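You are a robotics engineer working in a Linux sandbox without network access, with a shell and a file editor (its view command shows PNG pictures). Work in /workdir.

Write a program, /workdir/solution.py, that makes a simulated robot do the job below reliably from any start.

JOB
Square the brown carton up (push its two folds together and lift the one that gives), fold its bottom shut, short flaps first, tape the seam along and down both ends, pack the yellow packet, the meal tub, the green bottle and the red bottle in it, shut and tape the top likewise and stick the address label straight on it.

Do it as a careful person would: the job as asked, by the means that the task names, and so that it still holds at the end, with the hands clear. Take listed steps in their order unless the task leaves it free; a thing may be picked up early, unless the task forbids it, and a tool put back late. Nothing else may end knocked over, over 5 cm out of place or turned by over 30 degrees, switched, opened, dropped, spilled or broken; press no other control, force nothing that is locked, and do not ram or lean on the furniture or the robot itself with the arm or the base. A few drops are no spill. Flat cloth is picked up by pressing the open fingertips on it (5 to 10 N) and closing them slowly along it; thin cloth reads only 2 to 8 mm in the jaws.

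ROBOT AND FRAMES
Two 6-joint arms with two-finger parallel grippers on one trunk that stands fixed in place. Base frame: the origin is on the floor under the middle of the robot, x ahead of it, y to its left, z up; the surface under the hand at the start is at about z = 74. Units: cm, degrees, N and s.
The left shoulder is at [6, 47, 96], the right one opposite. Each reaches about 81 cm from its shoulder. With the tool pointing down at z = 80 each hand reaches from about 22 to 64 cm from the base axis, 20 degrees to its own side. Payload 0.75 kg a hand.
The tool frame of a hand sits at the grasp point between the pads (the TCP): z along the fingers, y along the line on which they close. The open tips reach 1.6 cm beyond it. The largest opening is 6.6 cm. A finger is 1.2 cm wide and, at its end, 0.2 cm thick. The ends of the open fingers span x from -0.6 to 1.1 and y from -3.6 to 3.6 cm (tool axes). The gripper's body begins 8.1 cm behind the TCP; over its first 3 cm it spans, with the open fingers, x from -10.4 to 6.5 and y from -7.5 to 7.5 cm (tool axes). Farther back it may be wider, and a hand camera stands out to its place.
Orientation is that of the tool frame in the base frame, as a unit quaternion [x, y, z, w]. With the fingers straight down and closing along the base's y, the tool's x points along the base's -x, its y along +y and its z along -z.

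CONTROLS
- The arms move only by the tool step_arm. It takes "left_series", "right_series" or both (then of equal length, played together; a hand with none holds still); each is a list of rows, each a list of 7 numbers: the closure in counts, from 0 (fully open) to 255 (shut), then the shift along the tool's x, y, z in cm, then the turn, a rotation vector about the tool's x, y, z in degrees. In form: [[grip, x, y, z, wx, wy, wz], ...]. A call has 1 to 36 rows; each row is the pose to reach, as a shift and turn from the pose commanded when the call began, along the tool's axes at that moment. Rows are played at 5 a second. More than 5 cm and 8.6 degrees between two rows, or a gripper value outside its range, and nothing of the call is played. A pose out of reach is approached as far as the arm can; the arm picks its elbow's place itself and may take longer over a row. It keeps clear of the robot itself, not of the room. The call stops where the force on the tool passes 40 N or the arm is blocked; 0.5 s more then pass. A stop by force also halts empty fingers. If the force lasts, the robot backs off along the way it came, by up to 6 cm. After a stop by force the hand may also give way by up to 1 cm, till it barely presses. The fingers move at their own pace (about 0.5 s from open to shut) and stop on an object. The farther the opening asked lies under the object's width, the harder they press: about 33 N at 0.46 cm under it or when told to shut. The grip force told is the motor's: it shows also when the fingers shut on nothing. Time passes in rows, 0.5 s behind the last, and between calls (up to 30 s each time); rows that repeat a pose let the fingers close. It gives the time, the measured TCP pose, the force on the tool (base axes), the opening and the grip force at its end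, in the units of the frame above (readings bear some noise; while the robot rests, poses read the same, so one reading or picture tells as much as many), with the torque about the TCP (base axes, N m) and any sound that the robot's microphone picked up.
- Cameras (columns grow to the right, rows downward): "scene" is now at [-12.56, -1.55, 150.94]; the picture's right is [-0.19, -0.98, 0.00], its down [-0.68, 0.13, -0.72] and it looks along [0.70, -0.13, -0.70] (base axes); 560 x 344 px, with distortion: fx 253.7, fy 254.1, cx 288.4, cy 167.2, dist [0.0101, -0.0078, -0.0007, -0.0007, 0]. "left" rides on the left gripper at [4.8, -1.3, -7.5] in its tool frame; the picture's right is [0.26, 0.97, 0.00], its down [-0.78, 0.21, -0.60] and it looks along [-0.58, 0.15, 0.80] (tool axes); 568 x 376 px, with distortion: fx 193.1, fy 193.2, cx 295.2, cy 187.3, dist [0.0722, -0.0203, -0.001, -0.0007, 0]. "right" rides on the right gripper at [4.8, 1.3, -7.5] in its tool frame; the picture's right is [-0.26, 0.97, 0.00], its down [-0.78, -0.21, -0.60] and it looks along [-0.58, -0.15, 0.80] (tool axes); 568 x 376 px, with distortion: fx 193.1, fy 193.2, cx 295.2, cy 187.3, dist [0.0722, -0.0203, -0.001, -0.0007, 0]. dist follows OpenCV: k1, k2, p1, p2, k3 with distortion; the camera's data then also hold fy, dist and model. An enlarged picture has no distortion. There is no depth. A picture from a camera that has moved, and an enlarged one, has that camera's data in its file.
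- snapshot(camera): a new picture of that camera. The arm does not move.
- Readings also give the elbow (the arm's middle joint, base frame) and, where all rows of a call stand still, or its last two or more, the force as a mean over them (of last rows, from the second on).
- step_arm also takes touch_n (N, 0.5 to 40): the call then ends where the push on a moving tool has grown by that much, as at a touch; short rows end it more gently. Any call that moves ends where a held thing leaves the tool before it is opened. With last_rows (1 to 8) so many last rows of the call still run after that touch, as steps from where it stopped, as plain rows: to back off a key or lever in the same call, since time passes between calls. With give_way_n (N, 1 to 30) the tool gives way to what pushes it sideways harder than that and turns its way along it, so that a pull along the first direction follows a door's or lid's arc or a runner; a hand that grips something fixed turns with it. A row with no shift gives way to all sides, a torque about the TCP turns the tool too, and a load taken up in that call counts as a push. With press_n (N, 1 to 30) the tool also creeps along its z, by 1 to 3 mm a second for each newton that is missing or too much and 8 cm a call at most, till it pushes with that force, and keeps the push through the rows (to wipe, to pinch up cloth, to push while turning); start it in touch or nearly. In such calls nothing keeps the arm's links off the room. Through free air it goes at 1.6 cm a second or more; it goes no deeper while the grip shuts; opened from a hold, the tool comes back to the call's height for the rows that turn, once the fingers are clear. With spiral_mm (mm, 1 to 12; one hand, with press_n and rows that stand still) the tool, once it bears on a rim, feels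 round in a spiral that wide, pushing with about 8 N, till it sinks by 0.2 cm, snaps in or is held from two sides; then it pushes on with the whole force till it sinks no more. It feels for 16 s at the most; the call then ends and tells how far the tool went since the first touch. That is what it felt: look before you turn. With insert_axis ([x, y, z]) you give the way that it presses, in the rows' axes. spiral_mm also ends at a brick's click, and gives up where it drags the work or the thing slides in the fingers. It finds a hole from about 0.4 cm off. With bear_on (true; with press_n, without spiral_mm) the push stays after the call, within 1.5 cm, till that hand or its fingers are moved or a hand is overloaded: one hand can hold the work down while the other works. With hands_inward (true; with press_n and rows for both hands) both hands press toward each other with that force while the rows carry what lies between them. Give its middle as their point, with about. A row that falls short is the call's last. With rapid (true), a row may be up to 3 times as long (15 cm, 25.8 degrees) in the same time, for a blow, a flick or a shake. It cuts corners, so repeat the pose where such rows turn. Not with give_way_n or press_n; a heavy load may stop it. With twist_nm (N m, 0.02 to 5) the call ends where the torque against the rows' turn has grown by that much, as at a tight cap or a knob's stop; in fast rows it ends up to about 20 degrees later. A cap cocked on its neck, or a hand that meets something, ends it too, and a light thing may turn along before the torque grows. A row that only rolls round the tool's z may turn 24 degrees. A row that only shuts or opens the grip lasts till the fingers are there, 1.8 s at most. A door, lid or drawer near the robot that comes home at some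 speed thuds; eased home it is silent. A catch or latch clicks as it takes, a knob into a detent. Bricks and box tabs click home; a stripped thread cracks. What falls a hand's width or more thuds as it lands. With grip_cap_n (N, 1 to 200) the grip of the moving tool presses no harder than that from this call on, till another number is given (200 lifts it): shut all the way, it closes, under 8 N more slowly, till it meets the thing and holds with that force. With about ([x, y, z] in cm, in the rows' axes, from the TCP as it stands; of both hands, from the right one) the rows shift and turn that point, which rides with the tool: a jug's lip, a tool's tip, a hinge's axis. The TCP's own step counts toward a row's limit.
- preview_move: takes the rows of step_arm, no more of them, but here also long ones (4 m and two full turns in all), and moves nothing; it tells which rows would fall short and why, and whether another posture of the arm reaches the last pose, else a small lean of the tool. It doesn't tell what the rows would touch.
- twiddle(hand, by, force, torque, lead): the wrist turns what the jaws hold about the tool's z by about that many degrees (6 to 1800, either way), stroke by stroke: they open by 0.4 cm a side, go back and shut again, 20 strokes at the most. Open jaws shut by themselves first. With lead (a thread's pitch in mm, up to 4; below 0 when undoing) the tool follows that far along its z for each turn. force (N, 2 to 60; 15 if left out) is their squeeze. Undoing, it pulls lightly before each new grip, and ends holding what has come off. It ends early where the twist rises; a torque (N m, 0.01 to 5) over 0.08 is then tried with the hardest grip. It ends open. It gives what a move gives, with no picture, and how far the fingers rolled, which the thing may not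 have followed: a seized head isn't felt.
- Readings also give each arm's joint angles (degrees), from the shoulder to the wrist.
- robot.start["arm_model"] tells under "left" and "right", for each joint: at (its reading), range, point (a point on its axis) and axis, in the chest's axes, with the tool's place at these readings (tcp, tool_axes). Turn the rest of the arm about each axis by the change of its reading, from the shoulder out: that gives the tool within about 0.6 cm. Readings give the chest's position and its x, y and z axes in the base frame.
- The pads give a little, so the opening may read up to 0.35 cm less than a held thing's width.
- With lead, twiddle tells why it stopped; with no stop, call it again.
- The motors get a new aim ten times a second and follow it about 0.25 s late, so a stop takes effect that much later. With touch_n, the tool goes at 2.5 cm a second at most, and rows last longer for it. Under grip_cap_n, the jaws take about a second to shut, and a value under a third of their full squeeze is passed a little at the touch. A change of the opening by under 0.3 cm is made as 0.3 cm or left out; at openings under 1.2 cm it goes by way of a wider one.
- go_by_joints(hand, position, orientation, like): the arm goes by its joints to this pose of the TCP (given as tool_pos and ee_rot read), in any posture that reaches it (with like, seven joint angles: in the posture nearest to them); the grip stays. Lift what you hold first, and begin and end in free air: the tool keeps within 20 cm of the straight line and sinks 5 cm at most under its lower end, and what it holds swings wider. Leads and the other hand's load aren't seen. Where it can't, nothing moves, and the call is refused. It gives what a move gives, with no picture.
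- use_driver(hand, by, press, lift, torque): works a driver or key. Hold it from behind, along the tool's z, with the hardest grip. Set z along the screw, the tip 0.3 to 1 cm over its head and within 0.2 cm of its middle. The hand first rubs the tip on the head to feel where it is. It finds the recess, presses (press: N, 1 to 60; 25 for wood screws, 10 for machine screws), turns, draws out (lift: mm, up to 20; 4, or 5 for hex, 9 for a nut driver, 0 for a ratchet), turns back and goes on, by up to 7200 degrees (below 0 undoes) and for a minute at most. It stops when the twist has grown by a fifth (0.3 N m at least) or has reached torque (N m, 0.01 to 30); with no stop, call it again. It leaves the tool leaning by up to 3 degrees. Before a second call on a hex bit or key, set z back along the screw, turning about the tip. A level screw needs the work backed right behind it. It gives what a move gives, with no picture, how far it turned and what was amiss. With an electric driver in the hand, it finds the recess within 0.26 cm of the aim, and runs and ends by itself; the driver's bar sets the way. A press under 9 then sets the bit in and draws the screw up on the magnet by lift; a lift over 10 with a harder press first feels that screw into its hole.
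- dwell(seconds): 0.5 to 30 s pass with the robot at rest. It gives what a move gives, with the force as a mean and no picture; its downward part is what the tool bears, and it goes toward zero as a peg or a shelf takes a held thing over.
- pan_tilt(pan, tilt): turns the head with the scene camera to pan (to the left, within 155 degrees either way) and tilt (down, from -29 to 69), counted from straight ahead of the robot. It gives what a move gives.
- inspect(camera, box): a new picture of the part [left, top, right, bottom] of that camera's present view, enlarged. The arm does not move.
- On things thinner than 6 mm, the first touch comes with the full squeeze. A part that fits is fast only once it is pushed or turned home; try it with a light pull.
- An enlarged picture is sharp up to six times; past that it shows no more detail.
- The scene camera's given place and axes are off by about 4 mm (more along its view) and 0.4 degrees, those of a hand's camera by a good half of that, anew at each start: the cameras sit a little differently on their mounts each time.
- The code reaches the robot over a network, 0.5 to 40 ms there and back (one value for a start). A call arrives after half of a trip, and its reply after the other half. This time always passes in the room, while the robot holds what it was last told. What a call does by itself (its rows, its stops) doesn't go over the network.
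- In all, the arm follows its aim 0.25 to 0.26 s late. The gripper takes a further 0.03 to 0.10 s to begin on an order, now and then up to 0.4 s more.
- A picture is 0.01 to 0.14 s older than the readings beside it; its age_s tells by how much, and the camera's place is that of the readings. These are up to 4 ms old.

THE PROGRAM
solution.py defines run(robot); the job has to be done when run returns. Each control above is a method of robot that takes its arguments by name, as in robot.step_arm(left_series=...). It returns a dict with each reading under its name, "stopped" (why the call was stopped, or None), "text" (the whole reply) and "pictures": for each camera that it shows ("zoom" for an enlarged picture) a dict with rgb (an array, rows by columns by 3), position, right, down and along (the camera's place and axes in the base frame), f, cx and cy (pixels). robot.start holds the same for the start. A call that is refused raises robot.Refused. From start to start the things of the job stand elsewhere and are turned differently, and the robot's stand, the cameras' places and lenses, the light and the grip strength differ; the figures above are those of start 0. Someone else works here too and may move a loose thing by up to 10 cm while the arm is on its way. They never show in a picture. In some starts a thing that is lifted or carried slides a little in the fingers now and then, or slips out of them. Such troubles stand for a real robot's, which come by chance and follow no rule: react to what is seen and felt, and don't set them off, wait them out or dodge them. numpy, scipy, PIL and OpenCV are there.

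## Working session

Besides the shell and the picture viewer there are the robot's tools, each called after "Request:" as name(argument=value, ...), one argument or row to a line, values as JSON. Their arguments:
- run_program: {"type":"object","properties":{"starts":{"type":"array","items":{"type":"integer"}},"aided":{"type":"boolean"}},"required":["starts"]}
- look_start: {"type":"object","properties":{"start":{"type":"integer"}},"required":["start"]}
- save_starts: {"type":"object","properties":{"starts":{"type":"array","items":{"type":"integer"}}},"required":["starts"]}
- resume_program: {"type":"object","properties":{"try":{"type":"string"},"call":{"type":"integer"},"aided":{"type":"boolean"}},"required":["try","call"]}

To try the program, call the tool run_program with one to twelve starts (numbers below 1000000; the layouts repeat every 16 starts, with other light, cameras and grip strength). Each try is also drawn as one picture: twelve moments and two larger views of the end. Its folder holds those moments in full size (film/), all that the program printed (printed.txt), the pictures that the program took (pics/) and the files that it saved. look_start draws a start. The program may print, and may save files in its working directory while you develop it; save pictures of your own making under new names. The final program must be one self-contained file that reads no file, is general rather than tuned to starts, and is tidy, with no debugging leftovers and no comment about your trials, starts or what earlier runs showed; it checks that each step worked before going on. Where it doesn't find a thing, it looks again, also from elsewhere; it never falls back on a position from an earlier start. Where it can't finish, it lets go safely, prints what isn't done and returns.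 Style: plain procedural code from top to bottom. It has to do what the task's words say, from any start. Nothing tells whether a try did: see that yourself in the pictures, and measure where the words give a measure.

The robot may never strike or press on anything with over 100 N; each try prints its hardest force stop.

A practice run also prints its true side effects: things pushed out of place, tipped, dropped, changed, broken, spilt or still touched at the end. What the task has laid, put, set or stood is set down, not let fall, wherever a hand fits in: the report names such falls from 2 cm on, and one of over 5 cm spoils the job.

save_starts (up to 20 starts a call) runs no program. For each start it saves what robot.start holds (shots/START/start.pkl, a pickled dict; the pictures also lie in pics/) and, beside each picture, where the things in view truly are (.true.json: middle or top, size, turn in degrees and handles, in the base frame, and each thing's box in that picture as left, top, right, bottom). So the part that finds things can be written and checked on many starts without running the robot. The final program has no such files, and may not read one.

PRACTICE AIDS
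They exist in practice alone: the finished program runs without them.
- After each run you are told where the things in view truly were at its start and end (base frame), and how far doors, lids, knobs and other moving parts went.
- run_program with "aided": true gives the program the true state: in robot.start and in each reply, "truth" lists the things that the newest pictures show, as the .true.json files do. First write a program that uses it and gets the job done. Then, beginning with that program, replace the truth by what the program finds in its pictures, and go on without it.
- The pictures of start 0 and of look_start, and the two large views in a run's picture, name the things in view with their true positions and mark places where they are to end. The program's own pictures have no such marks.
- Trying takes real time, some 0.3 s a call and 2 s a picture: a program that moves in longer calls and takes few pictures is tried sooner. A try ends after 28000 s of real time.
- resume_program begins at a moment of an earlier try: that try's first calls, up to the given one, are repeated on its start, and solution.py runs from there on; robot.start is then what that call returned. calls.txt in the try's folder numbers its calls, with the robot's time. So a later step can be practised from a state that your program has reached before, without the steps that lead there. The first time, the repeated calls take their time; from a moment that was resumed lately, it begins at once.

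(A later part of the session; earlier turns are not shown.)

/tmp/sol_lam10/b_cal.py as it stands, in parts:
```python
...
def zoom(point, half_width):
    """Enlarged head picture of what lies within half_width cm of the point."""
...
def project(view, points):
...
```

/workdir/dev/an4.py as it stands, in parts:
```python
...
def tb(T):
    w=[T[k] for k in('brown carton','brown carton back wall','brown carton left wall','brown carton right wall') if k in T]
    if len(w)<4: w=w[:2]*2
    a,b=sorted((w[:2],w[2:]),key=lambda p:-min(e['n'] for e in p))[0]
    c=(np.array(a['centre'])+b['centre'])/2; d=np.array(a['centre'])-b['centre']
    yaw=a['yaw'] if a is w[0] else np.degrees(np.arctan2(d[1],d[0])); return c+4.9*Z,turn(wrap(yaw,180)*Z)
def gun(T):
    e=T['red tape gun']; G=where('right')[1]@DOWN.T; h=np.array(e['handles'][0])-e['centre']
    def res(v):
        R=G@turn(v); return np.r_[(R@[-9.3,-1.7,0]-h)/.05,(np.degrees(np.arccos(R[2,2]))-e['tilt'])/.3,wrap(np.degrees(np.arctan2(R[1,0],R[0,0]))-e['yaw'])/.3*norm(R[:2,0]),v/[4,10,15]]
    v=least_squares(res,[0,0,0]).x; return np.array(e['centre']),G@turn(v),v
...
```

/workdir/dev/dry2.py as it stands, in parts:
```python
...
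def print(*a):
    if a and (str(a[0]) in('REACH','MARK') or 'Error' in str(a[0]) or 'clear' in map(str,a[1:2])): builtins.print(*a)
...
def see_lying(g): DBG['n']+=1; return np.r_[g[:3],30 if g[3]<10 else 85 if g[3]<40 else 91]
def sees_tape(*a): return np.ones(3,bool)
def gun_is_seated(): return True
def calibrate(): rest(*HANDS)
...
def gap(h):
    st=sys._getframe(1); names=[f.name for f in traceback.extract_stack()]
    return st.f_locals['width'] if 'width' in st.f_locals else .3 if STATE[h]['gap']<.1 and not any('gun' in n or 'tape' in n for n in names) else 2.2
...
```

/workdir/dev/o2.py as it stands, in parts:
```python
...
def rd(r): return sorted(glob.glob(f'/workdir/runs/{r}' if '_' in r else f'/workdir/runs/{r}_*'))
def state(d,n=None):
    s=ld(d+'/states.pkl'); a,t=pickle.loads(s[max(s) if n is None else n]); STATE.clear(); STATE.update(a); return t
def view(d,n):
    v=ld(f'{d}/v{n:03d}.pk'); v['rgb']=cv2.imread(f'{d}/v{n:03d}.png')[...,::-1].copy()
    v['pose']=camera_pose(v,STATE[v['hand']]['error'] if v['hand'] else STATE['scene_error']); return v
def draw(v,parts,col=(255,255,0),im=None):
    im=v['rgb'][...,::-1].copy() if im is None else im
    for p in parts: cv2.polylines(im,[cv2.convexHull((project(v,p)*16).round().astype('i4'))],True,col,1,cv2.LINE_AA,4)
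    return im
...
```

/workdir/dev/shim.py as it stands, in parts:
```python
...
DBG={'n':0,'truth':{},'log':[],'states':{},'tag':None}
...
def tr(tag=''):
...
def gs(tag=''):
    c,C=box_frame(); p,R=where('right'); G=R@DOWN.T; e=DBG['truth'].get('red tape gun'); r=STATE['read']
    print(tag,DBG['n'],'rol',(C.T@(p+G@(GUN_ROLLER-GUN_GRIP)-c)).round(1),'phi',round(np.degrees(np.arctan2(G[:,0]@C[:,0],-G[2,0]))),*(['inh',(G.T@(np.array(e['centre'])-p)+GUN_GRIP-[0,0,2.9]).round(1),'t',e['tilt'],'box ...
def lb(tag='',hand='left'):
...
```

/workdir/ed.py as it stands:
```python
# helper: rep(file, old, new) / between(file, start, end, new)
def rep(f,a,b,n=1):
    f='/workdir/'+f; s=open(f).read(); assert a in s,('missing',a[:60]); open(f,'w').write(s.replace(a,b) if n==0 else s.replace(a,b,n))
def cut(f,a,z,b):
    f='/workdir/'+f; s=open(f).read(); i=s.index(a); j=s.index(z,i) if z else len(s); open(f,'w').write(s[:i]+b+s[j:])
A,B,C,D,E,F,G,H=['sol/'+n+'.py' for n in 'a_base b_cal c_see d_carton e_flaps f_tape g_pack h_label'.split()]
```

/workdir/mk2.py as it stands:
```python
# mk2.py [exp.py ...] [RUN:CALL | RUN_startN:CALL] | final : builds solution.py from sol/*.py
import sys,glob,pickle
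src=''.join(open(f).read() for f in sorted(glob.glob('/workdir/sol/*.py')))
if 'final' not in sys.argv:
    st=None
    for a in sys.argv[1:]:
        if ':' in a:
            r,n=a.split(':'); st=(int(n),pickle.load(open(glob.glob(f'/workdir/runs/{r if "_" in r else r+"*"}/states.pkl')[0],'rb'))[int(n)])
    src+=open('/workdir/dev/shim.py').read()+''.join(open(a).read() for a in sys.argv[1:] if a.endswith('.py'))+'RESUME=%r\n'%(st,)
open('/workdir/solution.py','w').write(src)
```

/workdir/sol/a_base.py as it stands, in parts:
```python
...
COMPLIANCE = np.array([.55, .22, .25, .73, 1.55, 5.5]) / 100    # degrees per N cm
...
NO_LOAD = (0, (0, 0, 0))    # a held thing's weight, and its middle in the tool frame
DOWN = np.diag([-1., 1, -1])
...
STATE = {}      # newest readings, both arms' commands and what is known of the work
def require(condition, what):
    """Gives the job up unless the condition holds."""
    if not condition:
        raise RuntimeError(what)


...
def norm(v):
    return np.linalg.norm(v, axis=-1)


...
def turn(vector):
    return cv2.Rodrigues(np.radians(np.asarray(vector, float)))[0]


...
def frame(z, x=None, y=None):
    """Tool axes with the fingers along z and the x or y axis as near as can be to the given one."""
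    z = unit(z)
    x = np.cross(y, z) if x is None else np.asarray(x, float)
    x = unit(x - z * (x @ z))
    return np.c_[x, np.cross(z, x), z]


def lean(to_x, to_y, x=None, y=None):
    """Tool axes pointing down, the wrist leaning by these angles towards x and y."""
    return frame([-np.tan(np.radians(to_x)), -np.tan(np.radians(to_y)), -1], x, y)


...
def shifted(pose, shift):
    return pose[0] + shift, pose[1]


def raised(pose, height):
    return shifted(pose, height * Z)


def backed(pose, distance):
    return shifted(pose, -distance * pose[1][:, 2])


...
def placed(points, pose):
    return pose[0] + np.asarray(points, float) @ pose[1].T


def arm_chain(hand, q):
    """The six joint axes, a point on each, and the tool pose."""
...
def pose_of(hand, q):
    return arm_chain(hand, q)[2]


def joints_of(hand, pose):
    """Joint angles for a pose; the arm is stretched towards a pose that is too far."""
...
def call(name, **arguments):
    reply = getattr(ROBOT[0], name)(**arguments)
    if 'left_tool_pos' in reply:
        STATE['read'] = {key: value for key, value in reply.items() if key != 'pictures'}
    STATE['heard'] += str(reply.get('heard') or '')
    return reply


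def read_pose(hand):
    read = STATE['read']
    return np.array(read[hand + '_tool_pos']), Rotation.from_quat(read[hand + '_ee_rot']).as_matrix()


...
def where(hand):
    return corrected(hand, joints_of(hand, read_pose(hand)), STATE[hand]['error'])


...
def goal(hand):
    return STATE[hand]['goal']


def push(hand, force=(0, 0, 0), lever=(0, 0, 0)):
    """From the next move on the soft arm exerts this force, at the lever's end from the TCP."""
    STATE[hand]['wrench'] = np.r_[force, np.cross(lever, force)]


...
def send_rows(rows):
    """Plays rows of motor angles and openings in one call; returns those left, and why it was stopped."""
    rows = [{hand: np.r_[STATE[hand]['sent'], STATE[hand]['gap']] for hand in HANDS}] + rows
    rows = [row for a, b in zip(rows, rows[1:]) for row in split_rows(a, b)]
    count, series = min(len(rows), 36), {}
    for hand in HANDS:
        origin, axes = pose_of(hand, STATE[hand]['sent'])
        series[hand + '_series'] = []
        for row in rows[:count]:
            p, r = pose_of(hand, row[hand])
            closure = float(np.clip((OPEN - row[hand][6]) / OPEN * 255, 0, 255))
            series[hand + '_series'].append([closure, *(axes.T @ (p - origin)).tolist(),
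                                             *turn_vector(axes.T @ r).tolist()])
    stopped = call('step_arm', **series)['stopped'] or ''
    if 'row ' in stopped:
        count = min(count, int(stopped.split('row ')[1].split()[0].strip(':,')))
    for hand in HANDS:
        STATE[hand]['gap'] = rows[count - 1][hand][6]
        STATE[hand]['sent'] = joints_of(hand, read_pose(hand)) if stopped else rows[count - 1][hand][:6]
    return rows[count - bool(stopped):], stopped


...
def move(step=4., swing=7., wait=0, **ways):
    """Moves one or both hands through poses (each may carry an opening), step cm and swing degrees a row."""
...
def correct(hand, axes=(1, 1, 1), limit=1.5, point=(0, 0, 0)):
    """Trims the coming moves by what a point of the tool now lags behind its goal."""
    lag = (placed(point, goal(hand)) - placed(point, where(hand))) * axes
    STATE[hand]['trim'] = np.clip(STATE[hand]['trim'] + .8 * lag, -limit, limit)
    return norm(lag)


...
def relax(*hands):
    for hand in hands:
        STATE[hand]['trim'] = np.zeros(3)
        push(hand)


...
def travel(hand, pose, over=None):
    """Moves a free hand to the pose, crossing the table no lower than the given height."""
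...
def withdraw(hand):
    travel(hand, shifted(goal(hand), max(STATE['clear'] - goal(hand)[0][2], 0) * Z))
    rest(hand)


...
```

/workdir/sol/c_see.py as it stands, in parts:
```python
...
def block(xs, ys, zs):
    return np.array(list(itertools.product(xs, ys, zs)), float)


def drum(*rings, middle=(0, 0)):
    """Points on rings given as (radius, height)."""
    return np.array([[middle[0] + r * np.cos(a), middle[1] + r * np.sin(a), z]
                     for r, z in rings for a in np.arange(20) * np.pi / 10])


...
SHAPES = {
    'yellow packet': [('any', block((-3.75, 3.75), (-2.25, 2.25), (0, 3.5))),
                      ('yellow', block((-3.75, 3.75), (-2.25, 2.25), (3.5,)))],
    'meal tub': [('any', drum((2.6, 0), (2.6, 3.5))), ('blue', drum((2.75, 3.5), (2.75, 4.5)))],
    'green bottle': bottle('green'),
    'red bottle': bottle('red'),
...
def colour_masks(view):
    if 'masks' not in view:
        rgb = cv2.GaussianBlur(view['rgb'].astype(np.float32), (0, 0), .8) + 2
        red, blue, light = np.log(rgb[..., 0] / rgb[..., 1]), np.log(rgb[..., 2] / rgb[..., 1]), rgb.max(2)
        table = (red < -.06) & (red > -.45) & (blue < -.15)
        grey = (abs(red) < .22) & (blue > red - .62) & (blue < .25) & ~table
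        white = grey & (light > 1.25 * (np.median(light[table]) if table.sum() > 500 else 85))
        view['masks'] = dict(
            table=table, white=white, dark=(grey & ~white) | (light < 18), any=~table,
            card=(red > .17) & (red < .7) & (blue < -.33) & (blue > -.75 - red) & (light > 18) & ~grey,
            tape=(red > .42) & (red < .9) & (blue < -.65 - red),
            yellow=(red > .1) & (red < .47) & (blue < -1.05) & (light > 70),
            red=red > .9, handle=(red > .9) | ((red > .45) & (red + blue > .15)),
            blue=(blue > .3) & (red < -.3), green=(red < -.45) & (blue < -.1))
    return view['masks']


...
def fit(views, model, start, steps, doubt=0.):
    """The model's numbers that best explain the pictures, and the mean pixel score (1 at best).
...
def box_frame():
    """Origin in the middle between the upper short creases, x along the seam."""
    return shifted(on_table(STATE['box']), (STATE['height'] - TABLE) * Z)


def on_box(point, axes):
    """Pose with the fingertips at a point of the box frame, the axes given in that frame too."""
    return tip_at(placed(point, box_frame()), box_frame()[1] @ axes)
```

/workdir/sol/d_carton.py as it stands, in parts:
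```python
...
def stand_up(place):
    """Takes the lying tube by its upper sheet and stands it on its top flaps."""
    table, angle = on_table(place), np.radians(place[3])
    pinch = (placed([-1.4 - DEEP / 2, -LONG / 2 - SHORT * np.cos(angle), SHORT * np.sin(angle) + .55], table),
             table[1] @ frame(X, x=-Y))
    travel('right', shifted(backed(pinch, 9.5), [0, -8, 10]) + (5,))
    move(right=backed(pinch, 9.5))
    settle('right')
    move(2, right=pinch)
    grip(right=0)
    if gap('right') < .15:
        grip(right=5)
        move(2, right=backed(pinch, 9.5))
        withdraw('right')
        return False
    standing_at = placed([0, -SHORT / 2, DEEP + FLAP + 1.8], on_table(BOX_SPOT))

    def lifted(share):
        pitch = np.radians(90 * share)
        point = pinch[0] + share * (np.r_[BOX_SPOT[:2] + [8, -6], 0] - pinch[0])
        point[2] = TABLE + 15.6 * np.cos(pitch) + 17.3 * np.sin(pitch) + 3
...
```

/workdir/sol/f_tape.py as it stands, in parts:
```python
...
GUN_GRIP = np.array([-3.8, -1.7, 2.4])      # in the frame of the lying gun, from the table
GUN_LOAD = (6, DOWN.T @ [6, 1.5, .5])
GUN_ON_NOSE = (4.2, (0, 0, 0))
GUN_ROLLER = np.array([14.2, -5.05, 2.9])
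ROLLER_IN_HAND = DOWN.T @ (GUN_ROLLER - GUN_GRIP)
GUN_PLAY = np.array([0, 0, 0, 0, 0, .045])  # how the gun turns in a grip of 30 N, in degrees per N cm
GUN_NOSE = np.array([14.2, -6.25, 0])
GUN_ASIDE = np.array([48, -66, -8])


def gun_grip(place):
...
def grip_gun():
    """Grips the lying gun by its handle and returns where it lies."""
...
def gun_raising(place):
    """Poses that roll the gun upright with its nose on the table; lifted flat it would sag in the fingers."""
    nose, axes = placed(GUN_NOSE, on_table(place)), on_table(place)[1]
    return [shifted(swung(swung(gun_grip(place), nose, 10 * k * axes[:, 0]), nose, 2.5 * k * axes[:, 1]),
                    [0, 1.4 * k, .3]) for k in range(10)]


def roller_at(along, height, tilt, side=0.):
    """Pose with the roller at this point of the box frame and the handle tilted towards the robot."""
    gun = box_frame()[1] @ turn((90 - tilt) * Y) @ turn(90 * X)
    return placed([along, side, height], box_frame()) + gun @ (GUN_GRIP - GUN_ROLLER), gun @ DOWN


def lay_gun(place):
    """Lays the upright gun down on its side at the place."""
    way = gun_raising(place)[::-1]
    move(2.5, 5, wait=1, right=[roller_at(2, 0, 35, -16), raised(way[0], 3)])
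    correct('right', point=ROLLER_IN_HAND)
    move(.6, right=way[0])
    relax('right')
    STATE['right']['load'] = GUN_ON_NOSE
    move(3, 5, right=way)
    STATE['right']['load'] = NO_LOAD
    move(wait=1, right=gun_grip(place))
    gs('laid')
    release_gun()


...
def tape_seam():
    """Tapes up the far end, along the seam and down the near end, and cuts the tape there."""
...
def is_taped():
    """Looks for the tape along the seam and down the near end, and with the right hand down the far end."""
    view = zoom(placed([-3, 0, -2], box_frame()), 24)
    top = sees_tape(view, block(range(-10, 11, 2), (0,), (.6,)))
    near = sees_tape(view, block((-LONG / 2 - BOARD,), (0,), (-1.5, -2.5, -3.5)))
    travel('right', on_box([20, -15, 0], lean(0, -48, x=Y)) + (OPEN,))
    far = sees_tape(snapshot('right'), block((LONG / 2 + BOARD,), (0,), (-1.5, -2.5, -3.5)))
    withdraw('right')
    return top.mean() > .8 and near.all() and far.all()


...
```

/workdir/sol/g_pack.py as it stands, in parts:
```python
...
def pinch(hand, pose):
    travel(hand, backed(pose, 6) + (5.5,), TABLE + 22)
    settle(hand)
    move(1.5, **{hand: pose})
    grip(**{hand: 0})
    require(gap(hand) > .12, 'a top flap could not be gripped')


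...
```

```bash
cd /workdir
python3 - <<'E'
exec(open('ed.py').read())
rep(A,"""    stopped = call('step_arm', **series)['stopped'] or ''
""","""    reply = call('step_arm', **series)
    stopped = reply['stopped'] or ''
""")
rep(A,"""        STATE[hand]['sent'] = joints_of(hand, read_pose(hand)) if stopped else rows[count - 1][hand][:6]
""","""        short = any(key.startswith(hand + ' hand out of reach') and f'row {count}:' in str(note)
                    for key, note in reply.items())
        STATE[hand]['sent'] = joints_of(hand, read_pose(hand)) if stopped or short else rows[count - 1][hand][:6]
""")
rep(D,"""    travel('right', shifted(backed(pinch, 9.5), [0, -8, 10]) + (5,))
    move(right=backed(pinch, 9.5))""","""    before = backed(pinch, 9.5)[0], turn(15 * Y) @ pinch[1]
    travel('right', shifted(before, [0, -8, 10]) + (5,))
    move(right=before)""")
rep(D,"move(2, right=backed(pinch, 9.5))","move(2, right=before)")
E
python3 - <<'E'
import pickle,glob
s=set()
for f in glob.glob('/workdir/runs/0[3-7]*/log.pkl'):
    try: L=pickle.load(open(f,'rb'))
    except: continue
    for e in L:
        try:
            for k,v in e[3].items():
                if 'out of reach' in k: s.add((str(v)[:230],len(e[2].get(k.split()[0]+'_series',[]))))
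        except: pass
for x in sorted(s,key=lambda x:-len(x[0]))[:5]: print(x)
E
cat > dev/x6.py <<'E'
_gs=gs
def gs(t=''):
    _gs(t); zoom(placed(ROLLER_IN_HAND*.35,where('right')),26)
def main():
    gs(); tape_seam()
E
python3 mk2.py dev/x6.py 076_start15:423
```

```text
("row 8 (row 8: the arm can't take that pose from this posture; short by 0.5 cm and 3.0 degrees)", 18)
("row 1 (row 1: the arm can't take that pose from this posture; short by 0.7 cm and 6.0 degrees)", 13)
('row 10 (row 10: joint 2 at its end (1 is at the shoulder); short by 0.7 cm and 5.0 degrees)', 18)
('row 11 (row 11: joint 6 at its end (1 is at the shoulder); short by 0.6 cm and 3.0 degrees)', 18)
('row 10 (row 10: joint 6 at its end (1 is at the shoulder); short by 0.4 cm and 2.0 degrees)', 11)
```

Request:
resume_program(
  try="076_start15",
  call=423,
  aided=true,
)

```text
start 15: the program ran to its end; ended at 830 s after 24 calls; force stops 0; side effects: order front top is still touched; order gun is still touched; picture: runs/077_start15/film.png
truly, at the start (base frame, cm): brown carton middle [50.8, -5.6, 74.2], turned -84.0 degrees; yellow packet middle [38.3, 28.9, 75.7], turned -51.0 degrees; brown carton inside top [46.1, -6.1, 81.8], turned -84.0 degrees; meal tub middle [46.3, 12.1, 76.2], turned -60.0 degrees; green bottle middle [36.9, 11.6, 78.2], turned -28.0 degrees; red bottle middle [49.8, 22.6, 78.2], turned 156.0 degrees; address label middle [60.2, 23.0, 81.5], turned -87.0 degrees; brown carton front bottom flap middle [41.7, -6.6, 74.2], turned to 0.0 degrees (shut 90.0, open 0.0); brown carton left bottom flap middle [41.8, -3.0, 74.8], turned to 0.0 degrees (shut 90.0, open 0.0); brown carton back bottom flap middle [43.2, -21.5, 75.1], turned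 to 0.0 degrees (shut 90.0, open 0.0); brown carton left wall middle [50.5, -2.2, 74.8], turned to 2.0 degrees (shut 90.0, open 0.0); brown carton back wall middle [52.3, -20.6, 75.1], turned to 178.0 degrees (shut 90.0, open 0.0); brown carton left top flap middle [59.2, -1.3, 74.8], turned to 0.0 degrees (shut 90.0, open 0.0); brown carton front top flap middle [59.9, -4.7, 74.2], turned to 0.0 degrees (shut 90.0, open 0.0); brown carton back top flap middle [61.4, -19.6, 75.1], turned to 0.0 degrees (shut 90.0, open 0.0); label feeder middle [62.8, 23.2, 77.7], turned -87.0 degrees
truly, at the end (base frame, cm): brown carton middle [44.5, -1.3, 79.5], turned -5.0 degrees; yellow packet middle [46.1, -12.5, 76.3], turned 94.0 degrees; brown carton inside top [43.8, -9.0, 74.8], turned -5.0 degrees; meal tub middle [41.0, -12.4, 76.9], turned 10.0 degrees; green bottle middle [51.8, -14.1, 79.0], turned -21.0 degrees; red bottle middle [35.4, -9.3, 79.0], turned -46.0 degrees; address label middle [60.2, 23.0, 81.5], turned -87.0 degrees; brown carton front top flap middle [44.2, -5.1, 84.8], turned to 90.3 degrees (shut 90.0, open 0.0); red tape gun middle [23.7, -6.8, 92.0], turned -5.0 degrees; brown carton left top flap middle [36.6, -8.3, 84.4], turned to 90.0 degrees (shut 90.0, open 0.0); brown carton back top flap middle [43.7, -12.8, 84.8], turned to 90.2 degrees (shut 90.0, open 0.0); brown carton left wall middle [32.8, -8.0, 79.5], turned to 89.1 degrees (shut 90.0, open 0.0); brown carton front bottom flap middle [44.2, -5.1, 74.2], turned to 90.0 degrees (shut 90.0, open 0.0); brown carton left bottom flap middle [36.6, -8.3, 74.5], turned to 89.7 degrees (shut 90.0, open 0.0); brown carton back wall middle [43.4, -16.7, 79.5], turned to 90.9 degrees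 (shut 90.0, open 0.0); brown carton back bottom flap middle [43.7, -12.9, 74.2], turned to 90.0 degrees (shut 90.0, open 0.0)
truly, parts that move: brown carton front bottom flap turns from 90 (shut) to 0 (open) degrees: 0 at the start, 0 to 90.3 on the way, 90 at the end; brown carton left bottom flap turns from 90 (shut) to 0 (open) degrees: 0 at the start, 0 to 112.3 on the way, 89.7 at the end; brown carton back bottom flap turns from 90 (shut) to 0 (open) degrees: 0 at the start, 0 to 90.3 on the way, 90 at the end; brown carton left wall turns from 90 (shut) to 0 (open) degrees: 2 at the start, 2 to 135 on the way, 89.1 at the end; brown carton back wall turns from 90 (shut) to 0 (open) degrees: 178 at the start, 45 to 178 on the way, 90.9 at the end; brown carton left top flap turns from 90 (shut) to 0 (open) degrees: 0 at the start, -0.2 to 100 on the way, 90 at the end; brown carton front top flap turns from 90 (shut) to 0 (open) degrees: 0 at the start, -1.2 to 90.3 on the way, 90.3 at the end; brown carton back top flap turns from 90 (shut) to 0 (open) degrees: 0 at the start, -40.5 to 90.3 on the way, 90.2 at the end
```

```bash
cd /workdir && ls runs/077*/v*.png | xargs -n1 basename | tr '\n' ' '; python3 - <<'E'
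exec(open('/workdir/dev/o2.py').read())
ims=[cv2.imread(f)[:,160:400] for f in sorted(glob.glob('runs/077*/v*.png'))]; ims=[np.clip(255*(i/255.)**.7,0,255).astype('u1') for i in ims][:12]; ims+=[ims[0]*0]*(12-len(ims))
cv2.imwrite('pics/m.png',np.vstack([np.hstack(ims[:6]),np.hstack(ims[6:])]))
E
```

```text
v424.png v427.png v429.png v431.png v433.png v437.png v439.png v441.png v443.png v445.png v447.png 
```

View /workdir/pics/m.png

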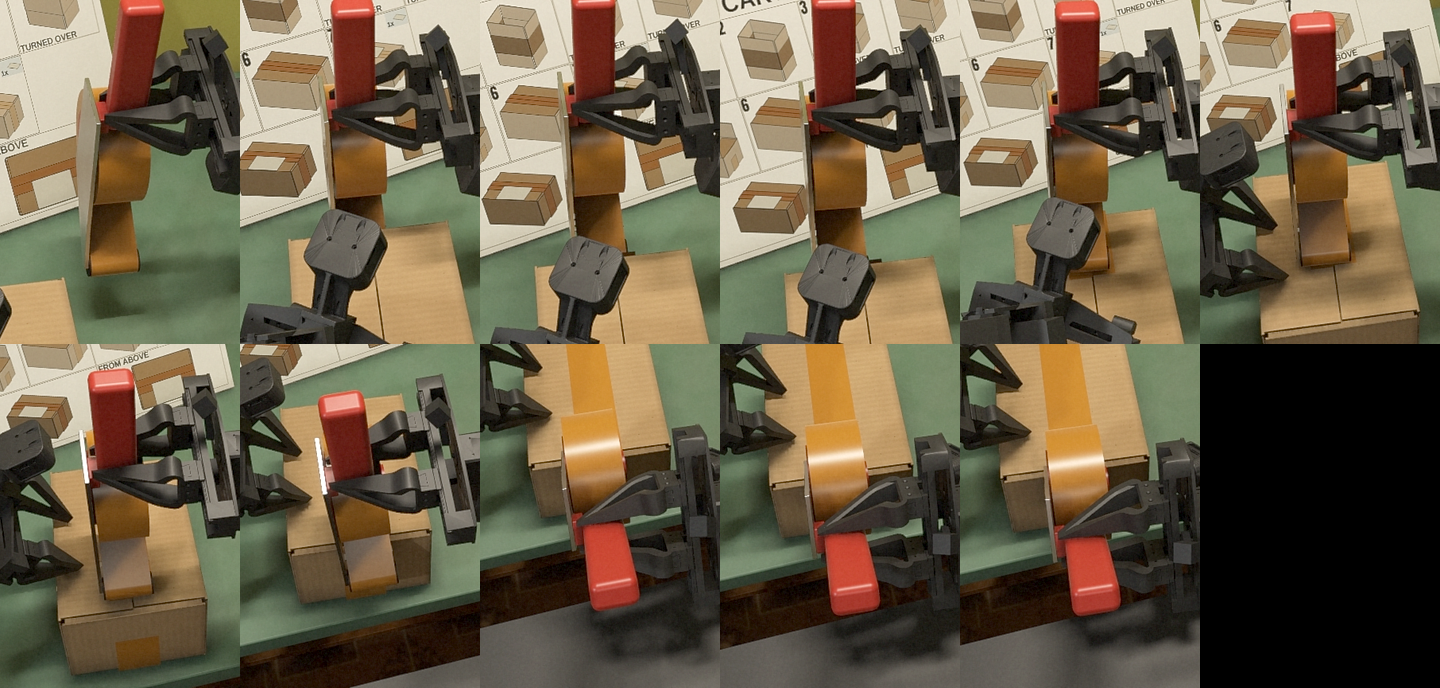

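```bash
cd /workdir && cat > dev/t1.py <<'E'
__name__='x'; exec(open('dev/an4.py').read())
ims=[]; d=rd(sys.argv[1])[0]
SH=[('tape',np.r_[drum((1.2,.5),(1.2,5.3),middle=GUN_ROLLER[:2]),block((6,),(-4.3,),(.5,5.3))]),SHAPES['tape gun'][0],('red',block((-15.2,-5.5),(-2.7,-.7),(1.3,4.5)))]
last=np.zeros(4)
for f in sorted(glob.glob(d+'/v*.png')):
    n=int(f[-7:-4]); T=state(d,n); v=view(d,n); P=where('right')
    def inh(pts,q): return placed((pts-GUN_GRIP)@DOWN@turn([0,q[2],q[3]]).T+[q[0],0,q[1]],P)
    def model(q): return [(c,inh(p,q)) for c,p in SH]
    c,C=tb(T); p,R,vv=gun(T); tr=C.T@(p+R@[14.2,-5.05,0]-c)
    t=time.time(); q,sc=fit([v],model,np.zeros(4),[.7,.7,3,5],4); o,A=box_frame(); last=q
    print(n,q.round(1),round(sc,2),(A.T@(inh(GUN_ROLLER,q)-o)).round(1),'true',tr.round(1),vv.round(),round(time.time()-t,1))
    im=v['rgb'][...,::-1].copy(); im[colour_masks(v)['tape']]=(0,160,255)
    ims.append(draw(v,[p for _,p in model(q)],im=im)[:,180:380])
cv2.imwrite('pics/m.png',np.hstack([ims[i] for i in (0,1,3,6,8,10)]))
E
python3 dev/t1.py 077
```

```text
424 [-0.4 -0.   2.5 -2.3] 0.25 [ 16.8 -13.5  -3.5] true [ 16.  -13.5  -2.8] [-1.  3.  1.] 0.1
427 [-0.4  0.1  3.9 -8.5] 0.21 [12.2  1.1 -4.7] true [12.5  0.6 -4.3] [-2.  3.  9.] 0.0
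429 [-1.4  0.1  4.4 -7. ] 0.23 [11.   1.5 -1.6] true [12.6  1.1 -0.3] [ 1.  3. 12.] 0.0
431 [-1.2  0.   3.7 -5.7] 0.29 [10.8  1.8  0.9] true [9.1 2.  1.8] [1. 4. 1.] 0.0
433 [-0.8 -0.2  2.8  0.7] 0.31 [3.  0.3 1.2] true [3.3 0.8 1.7] [-1.  4.  1.] 0.0
437 [-0.7 -0.2  2.  -0.4] 0.3 [-2.8  0.3  1.3] true [-2.8  0.9  1.7] [-1.  3.  1.] 0.0
439 [-1.3 -0.1  1.3 -2.8] 0.33 [-7.9  0.3  0.8] true [-8.6  0.4  1.6] [-3.  1.  1.] 0.0
441 [-0.9 -0.1  1.2  0.6] 0.3 [-15.   -0.8  -1.4] true [-14.7  -0.6  -0.9] [-1.  1.  1.] 0.0
443 [-0.7 -0.1  0.9  0.3] 0.29 [-13.5   0.6  -2.7] true [-13.4   0.9  -2.3] [-1.  1.  1.] 0.0
445 [ -6.2  -0.   -0.9 -41.5] 0.37 [-1.5  0.5  9.4] true [-12.5   0.9  -2.4] [ 0.  0. -8.] 0.1
447 [ -7.4   0.1  -1.  -36.7] 0.42 [ 0.1 -0.1  6.1] true [-12.6   0.4  -5.3] [  0.   1. -13.] 0.1
```

View /workdir/pics/m.png

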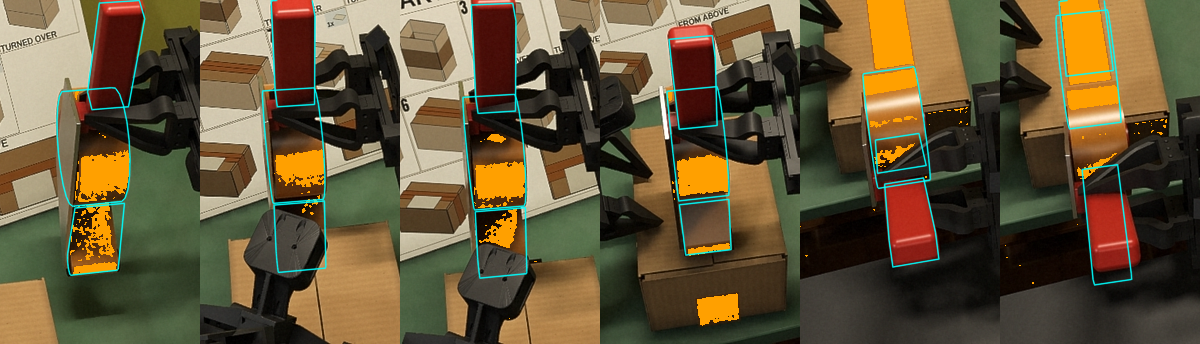

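```bash
cd /workdir && python3 - <<'E'
exec(open('ed.py').read())
rep(A,"f'row {count}:' in str(note)","f' {count} (' in str(note)")
rep(C,"red=red > .9, handle=(red > .9) | ((red > .45) & (red + blue > .15)),\n            blue=","red=red > .9, blue=")
cut(F,"def roller_at","def lay_gun",'''def gun_in_hand():
    """Pose of the gun in the tool frame, after it has slid along the fingers and turned between them."""
    slide, angle = STATE['slip']
    axes = turn(angle * Y) @ DOWN.T
    return slide * Z - axes @ GUN_GRIP, axes


def on_gun(points):
    return placed(placed(points, gun_in_hand()), where('right'))


def roller_at(along, height, tilt, side=0.):
    """Pose with the roller at this point of the box frame and the handle tilted towards the robot."""
    axes = box_frame()[1] @ turn((90 - tilt) * Y) @ turn(90 * X) @ gun_in_hand()[1].T
    return placed([along, side, height], box_frame()) - axes @ placed(GUN_ROLLER, gun_in_hand()), axes


''')
cut(F,"def gun_is_seated","def sees_tape",'''def see_slip():
    """Updates how the gun sits in the fingers, from where the middles of its handle and its tape are seen."""
    view = zoom(on_gun([2, 0, 2.9]), 26)
    around = np.radians(np.arange(0, 360, 10))
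    roll = np.c_[3.7 + 5.3 * np.cos(around), .9 + 5.3 * np.sin(around), 0 * around]
    roll = roll[np.argsort(norm(on_gun(roll) - view['pose'][0]))[:14]]
    across = np.arange(-5, 5.01, .1)
    terms, offsets = [[.3, 0], [0, .05]], [0, 0]
    for colour, width, rows in (('red', 3.3, np.linspace([-14.5, -1.7, 0], [-6, -1.7, 0], 16)),
                                ('tape', 4.6, np.r_[roll, np.linspace([10, -5.4, 0], [14.2, -6.2, 0], 6)])):
        pixels = project(view, on_gun(rows[:, None] + np.outer(2.9 - across, Z))).astype(np.float32)
        hits = cv2.remap(colour_masks(view)[colour].astype(np.float32), pixels, None, cv2.INTER_LINEAR)
        for row, hit in zip(rows, hits):
            if abs(hit.sum() / 10 - width) < .6 and np.ptp(across[hit > .5]) < width + .6:
                terms.append([1, np.radians(row[0] - GUN_GRIP[0])])
                offsets.append(hit @ across / hit.sum())
    STATE['slip'] = STATE['slip'] + np.linalg.lstsq(terms, offsets, rcond=None)[0]
    print('NOTE slip', DBG['n'], STATE['slip'], len(terms))


def raise_gun():
    """Brings the gun upright beside the carton; if it has all but slid out of the fingers, it is gripped anew."""
    for _ in range(4):
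        place = grip_gun()
        STATE['slip'] = np.zeros(2)
        STATE['right']['load'] = GUN_ON_NOSE
        move(3, 5, right=gun_raising(place))
        STATE['right']['load'] = GUN_LOAD
        move(2, 5, wait=1, right=[shifted(goal('right'), [0, 3, 4]), roller_at(16, -3, 11, -14)])
        if gap('right') < 1:
            STATE['right']['load'] = NO_LOAD
            withdraw('right')
            continue
        see_slip()
        if abs(STATE['slip'][0]) < 2.4 and abs(STATE['slip'][1]) < 15:
            return
        lay_gun(GUN_ASIDE)
    require(False, 'the tape gun does not stay in the fingers')


def roller_place():
    origin, axes = box_frame()
    return axes.T @ (on_gun(GUN_ROLLER) - origin)


def aim_roller():
    """Keeps the roller on the seam in the moves to come."""
    STATE['right']['trim'] -= .6 * roller_place()[1] * box_frame()[1][:, 1]
    see_slip()


def roll_tape(*way, step=.6):
    """Runs the roller through points (along, height, tilt, force along, force upward) of the box frame."""
    poses, seam = [], box_frame()[1][:, 0]
    play_in_grip = GUN_PLAY * 30 / max(STATE['read']['right_gripper_force'], 18)
    for along, height, tilt, level, upward in way:
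        q = joints_of('right', roller_at(along, height, tilt))
        axes, points, pose = arm_chain('right', q)
        torque = np.cross(axes, placed(ROLLER_IN_HAND, pose) - points) @ (level * seam + upward * Z)
        poses.append(pose_of('right', q + (COMPLIANCE + play_in_grip) * torque))
    push('left', (1 - .6 * level) * seam - 14 * Z)
    require(move(step, 3, right=poses), 'the tape gun got stuck')
    gs(way[-1])


def tape_far_end(depth):
    """Starts the tape this far down the far end and brings the roller up over the edge."""
    width = gap('right')
    STATE['heard'] = ''
    for press in 5, 6, 6.5:
        for _ in range(2):
            move(2, wait=1, right=roller_at(ROLLER_END + 2, -depth, 11))
            correct('right', point=ROLLER_IN_HAND)
            see_slip()
        roll_tape((ROLLER_END, -depth, 11, 0, 0), (ROLLER_END, -depth, 11, -press, 0))
        see_slip()
        roll_tape((ROLLER_END, -2, 11, -press - .5, 2), (ROLLER_END, .5, 11, -press - 1, 2), step=.4)
        if 'rip' in STATE['heard']:
            break
    require('rip' in STATE['heard'], 'the tape did not stick')
    for height in 3, 4, 5:
        roll_tape((ROLLER_END, height, 11, -4, 2), (10.5, height, 11, -2, 0), step=.4)
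        if gap('right') < width + .06 and box_frame()[1][:, 1] @ STATE['read']['right_wrist_torque'] > -.2:
            break


def tape_top():
    """Rolls the tape along the seam; on the way the left hand makes room."""
    roll_tape((10, ROLLER_TOP, 11, -1, -10), (3, ROLLER_TOP, 11, -1, -10))
    require(roller_place()[2] > .5, 'the tape gun is caught at the far edge')
    STATE['right']['trim'][2] += max(roller_place()[2] - 2.1, 0)
    relax('left')
    beside = on_box([-1.5, 5.5, .6], lean(-10, 45, y=X))
    move(2, left=[raised(goal('left'), 3), raised(beside, 3)])
    move(1, left=beside)
    for along, tilt in (-3, 12), (-9, 14):
        aim_roller()
        roll_tape((along, ROLLER_TOP, tilt, -1, -10), step=1)
    roll_tape((-13.5, ROLLER_TOP, 18, -1, -9))


def tape_near_end(depth):
    """Rolls the tape this far down the near end and tips the gun until its blade cuts."""
    roll_tape((-14, 0, 50, 0, 0), (-14, -1.6, 54, 0, -2), step=1.5)
    aim_roller()
    roll_tape((-ROLLER_END, -1.6, 54, 5.5, -1))
    aim_roller()
    roll_tape((-ROLLER_END, -depth, 54, 7.5, -2), step=.4)
    STATE['heard'] = ''
    for tilt in 38, 31, 24:
        roll_tape((-ROLLER_END, -depth, tilt, 6, -1), step=1)
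        if 'snap' in STATE['heard']:
            break
    relax('right')
    move(1.5, 4, right=[roller_at(-15, -4.5, 35), roller_at(-14, -2, 35, -14)])
    relax('left')
    move(2, left=raised(where('left'), 6))
    withdraw('left')


''')
rep(F,"        tape_seam()\n","        tape_far_end(3.3)\n        tape_top()\n        tape_near_end(3.7)\n")
rep(F,"GUN_ASIDE = np.array([48, -66, -8])\n","GUN_ASIDE = np.array([48, -66, -8])\nROLLER_END, ROLLER_TOP = 12.5, 1.7          # the roller's middle in the box frame, on an end and on top\n")
rep(F,"on_box([20, -15, 0], lean(0, -48, x=Y))","on_box([20, -15, -1], lean(0, -60, x=[-.6, 1, 0]))")
rep('dev/shim.py',"(C.T@(p+G@(GUN_ROLLER-GUN_GRIP)-c)).round(1)","roller_place().round(1)")
rep('dev/dry2.py',"def gun_is_seated(): return True","def see_slip(): STATE['slip']=np.array([1,float(os.environ.get('A',3))])")
E
cat > dev/t1.py <<'E'
__name__='x'; exec(open('dev/an4.py').read()); DBG={'n':0}
d=rd(sys.argv[1])[0]
for f in sorted(glob.glob(d+'/v*.png')):
    n=int(f[-7:-4]); T=state(d,n); zoom=lambda *a:view(d,n); STATE['slip']=np.zeros(2)
    c,C=tb(T); p,R,vv=gun(T); see_slip(); print(n,roller_place().round(1),'true',(C.T@(p+R@[14.2,-5.05,0]-c)).round(1),vv.round())
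E
python3 dev/t1.py 077 | paste - -; python3 mk2.py; for a in -6 9; do A=$a python3 dev/dry2.py | grep -v "square_up\|MARK\|clear" | cut -c1-150; done
```

```text
NOTE slip 0 [-0.1   3.68] 22	424 [ 15.9 -13.3  -3.1] true [ 16.  -13.5  -2.8] [-1.  3.  1.]
NOTE slip 0 [-0.14  3.58] 17	427 [ 9.5  0.8 -4. ] true [12.5  0.6 -4.3] [-2.  3.  9.]
NOTE slip 0 [-0.13  4.43] 17	429 [8.8 1.2 0.1] true [12.6  1.1 -0.3] [ 1.  3. 12.]
NOTE slip 0 [-0.12  4.2 ] 19	431 [8.8 1.8 2.1] true [9.1 2.  1.8] [1. 4. 1.]
NOTE slip 0 [-0.15  3.73] 21	433 [3.1 0.6 2. ] true [3.3 0.8 1.7] [-1.  4.  1.]
NOTE slip 0 [-0.16  2.73] 21	437 [-3.   0.6  2. ] true [-2.8  0.9  1.7] [-1.  3.  1.]
NOTE slip 0 [-0.17  1.23] 21	439 [-9.1  0.3  2. ] true [-8.6  0.4  1.6] [-3.  1.  1.]
NOTE slip 0 [-0.14  0.86] 21	441 [-15.   -0.9  -0.5] true [-14.7  -0.6  -0.9] [-1.  1.  1.]
NOTE slip 0 [-0.03  0.61] 8	443 [-13.9   0.6  -2.2] true [-13.4   0.9  -2.3] [-1.  1.  1.]
NOTE slip 0 [-0.18 -0.37] 9	445 [-11.    0.4   0.1] true [-12.5   0.9  -2.4] [ 0.  0. -8.]
NOTE slip 0 [-0.15  0.11] 4	447 [-10.1  -0.1  -1.7] true [-12.6   0.4  -5.3] [  0.   1. -13.]
```

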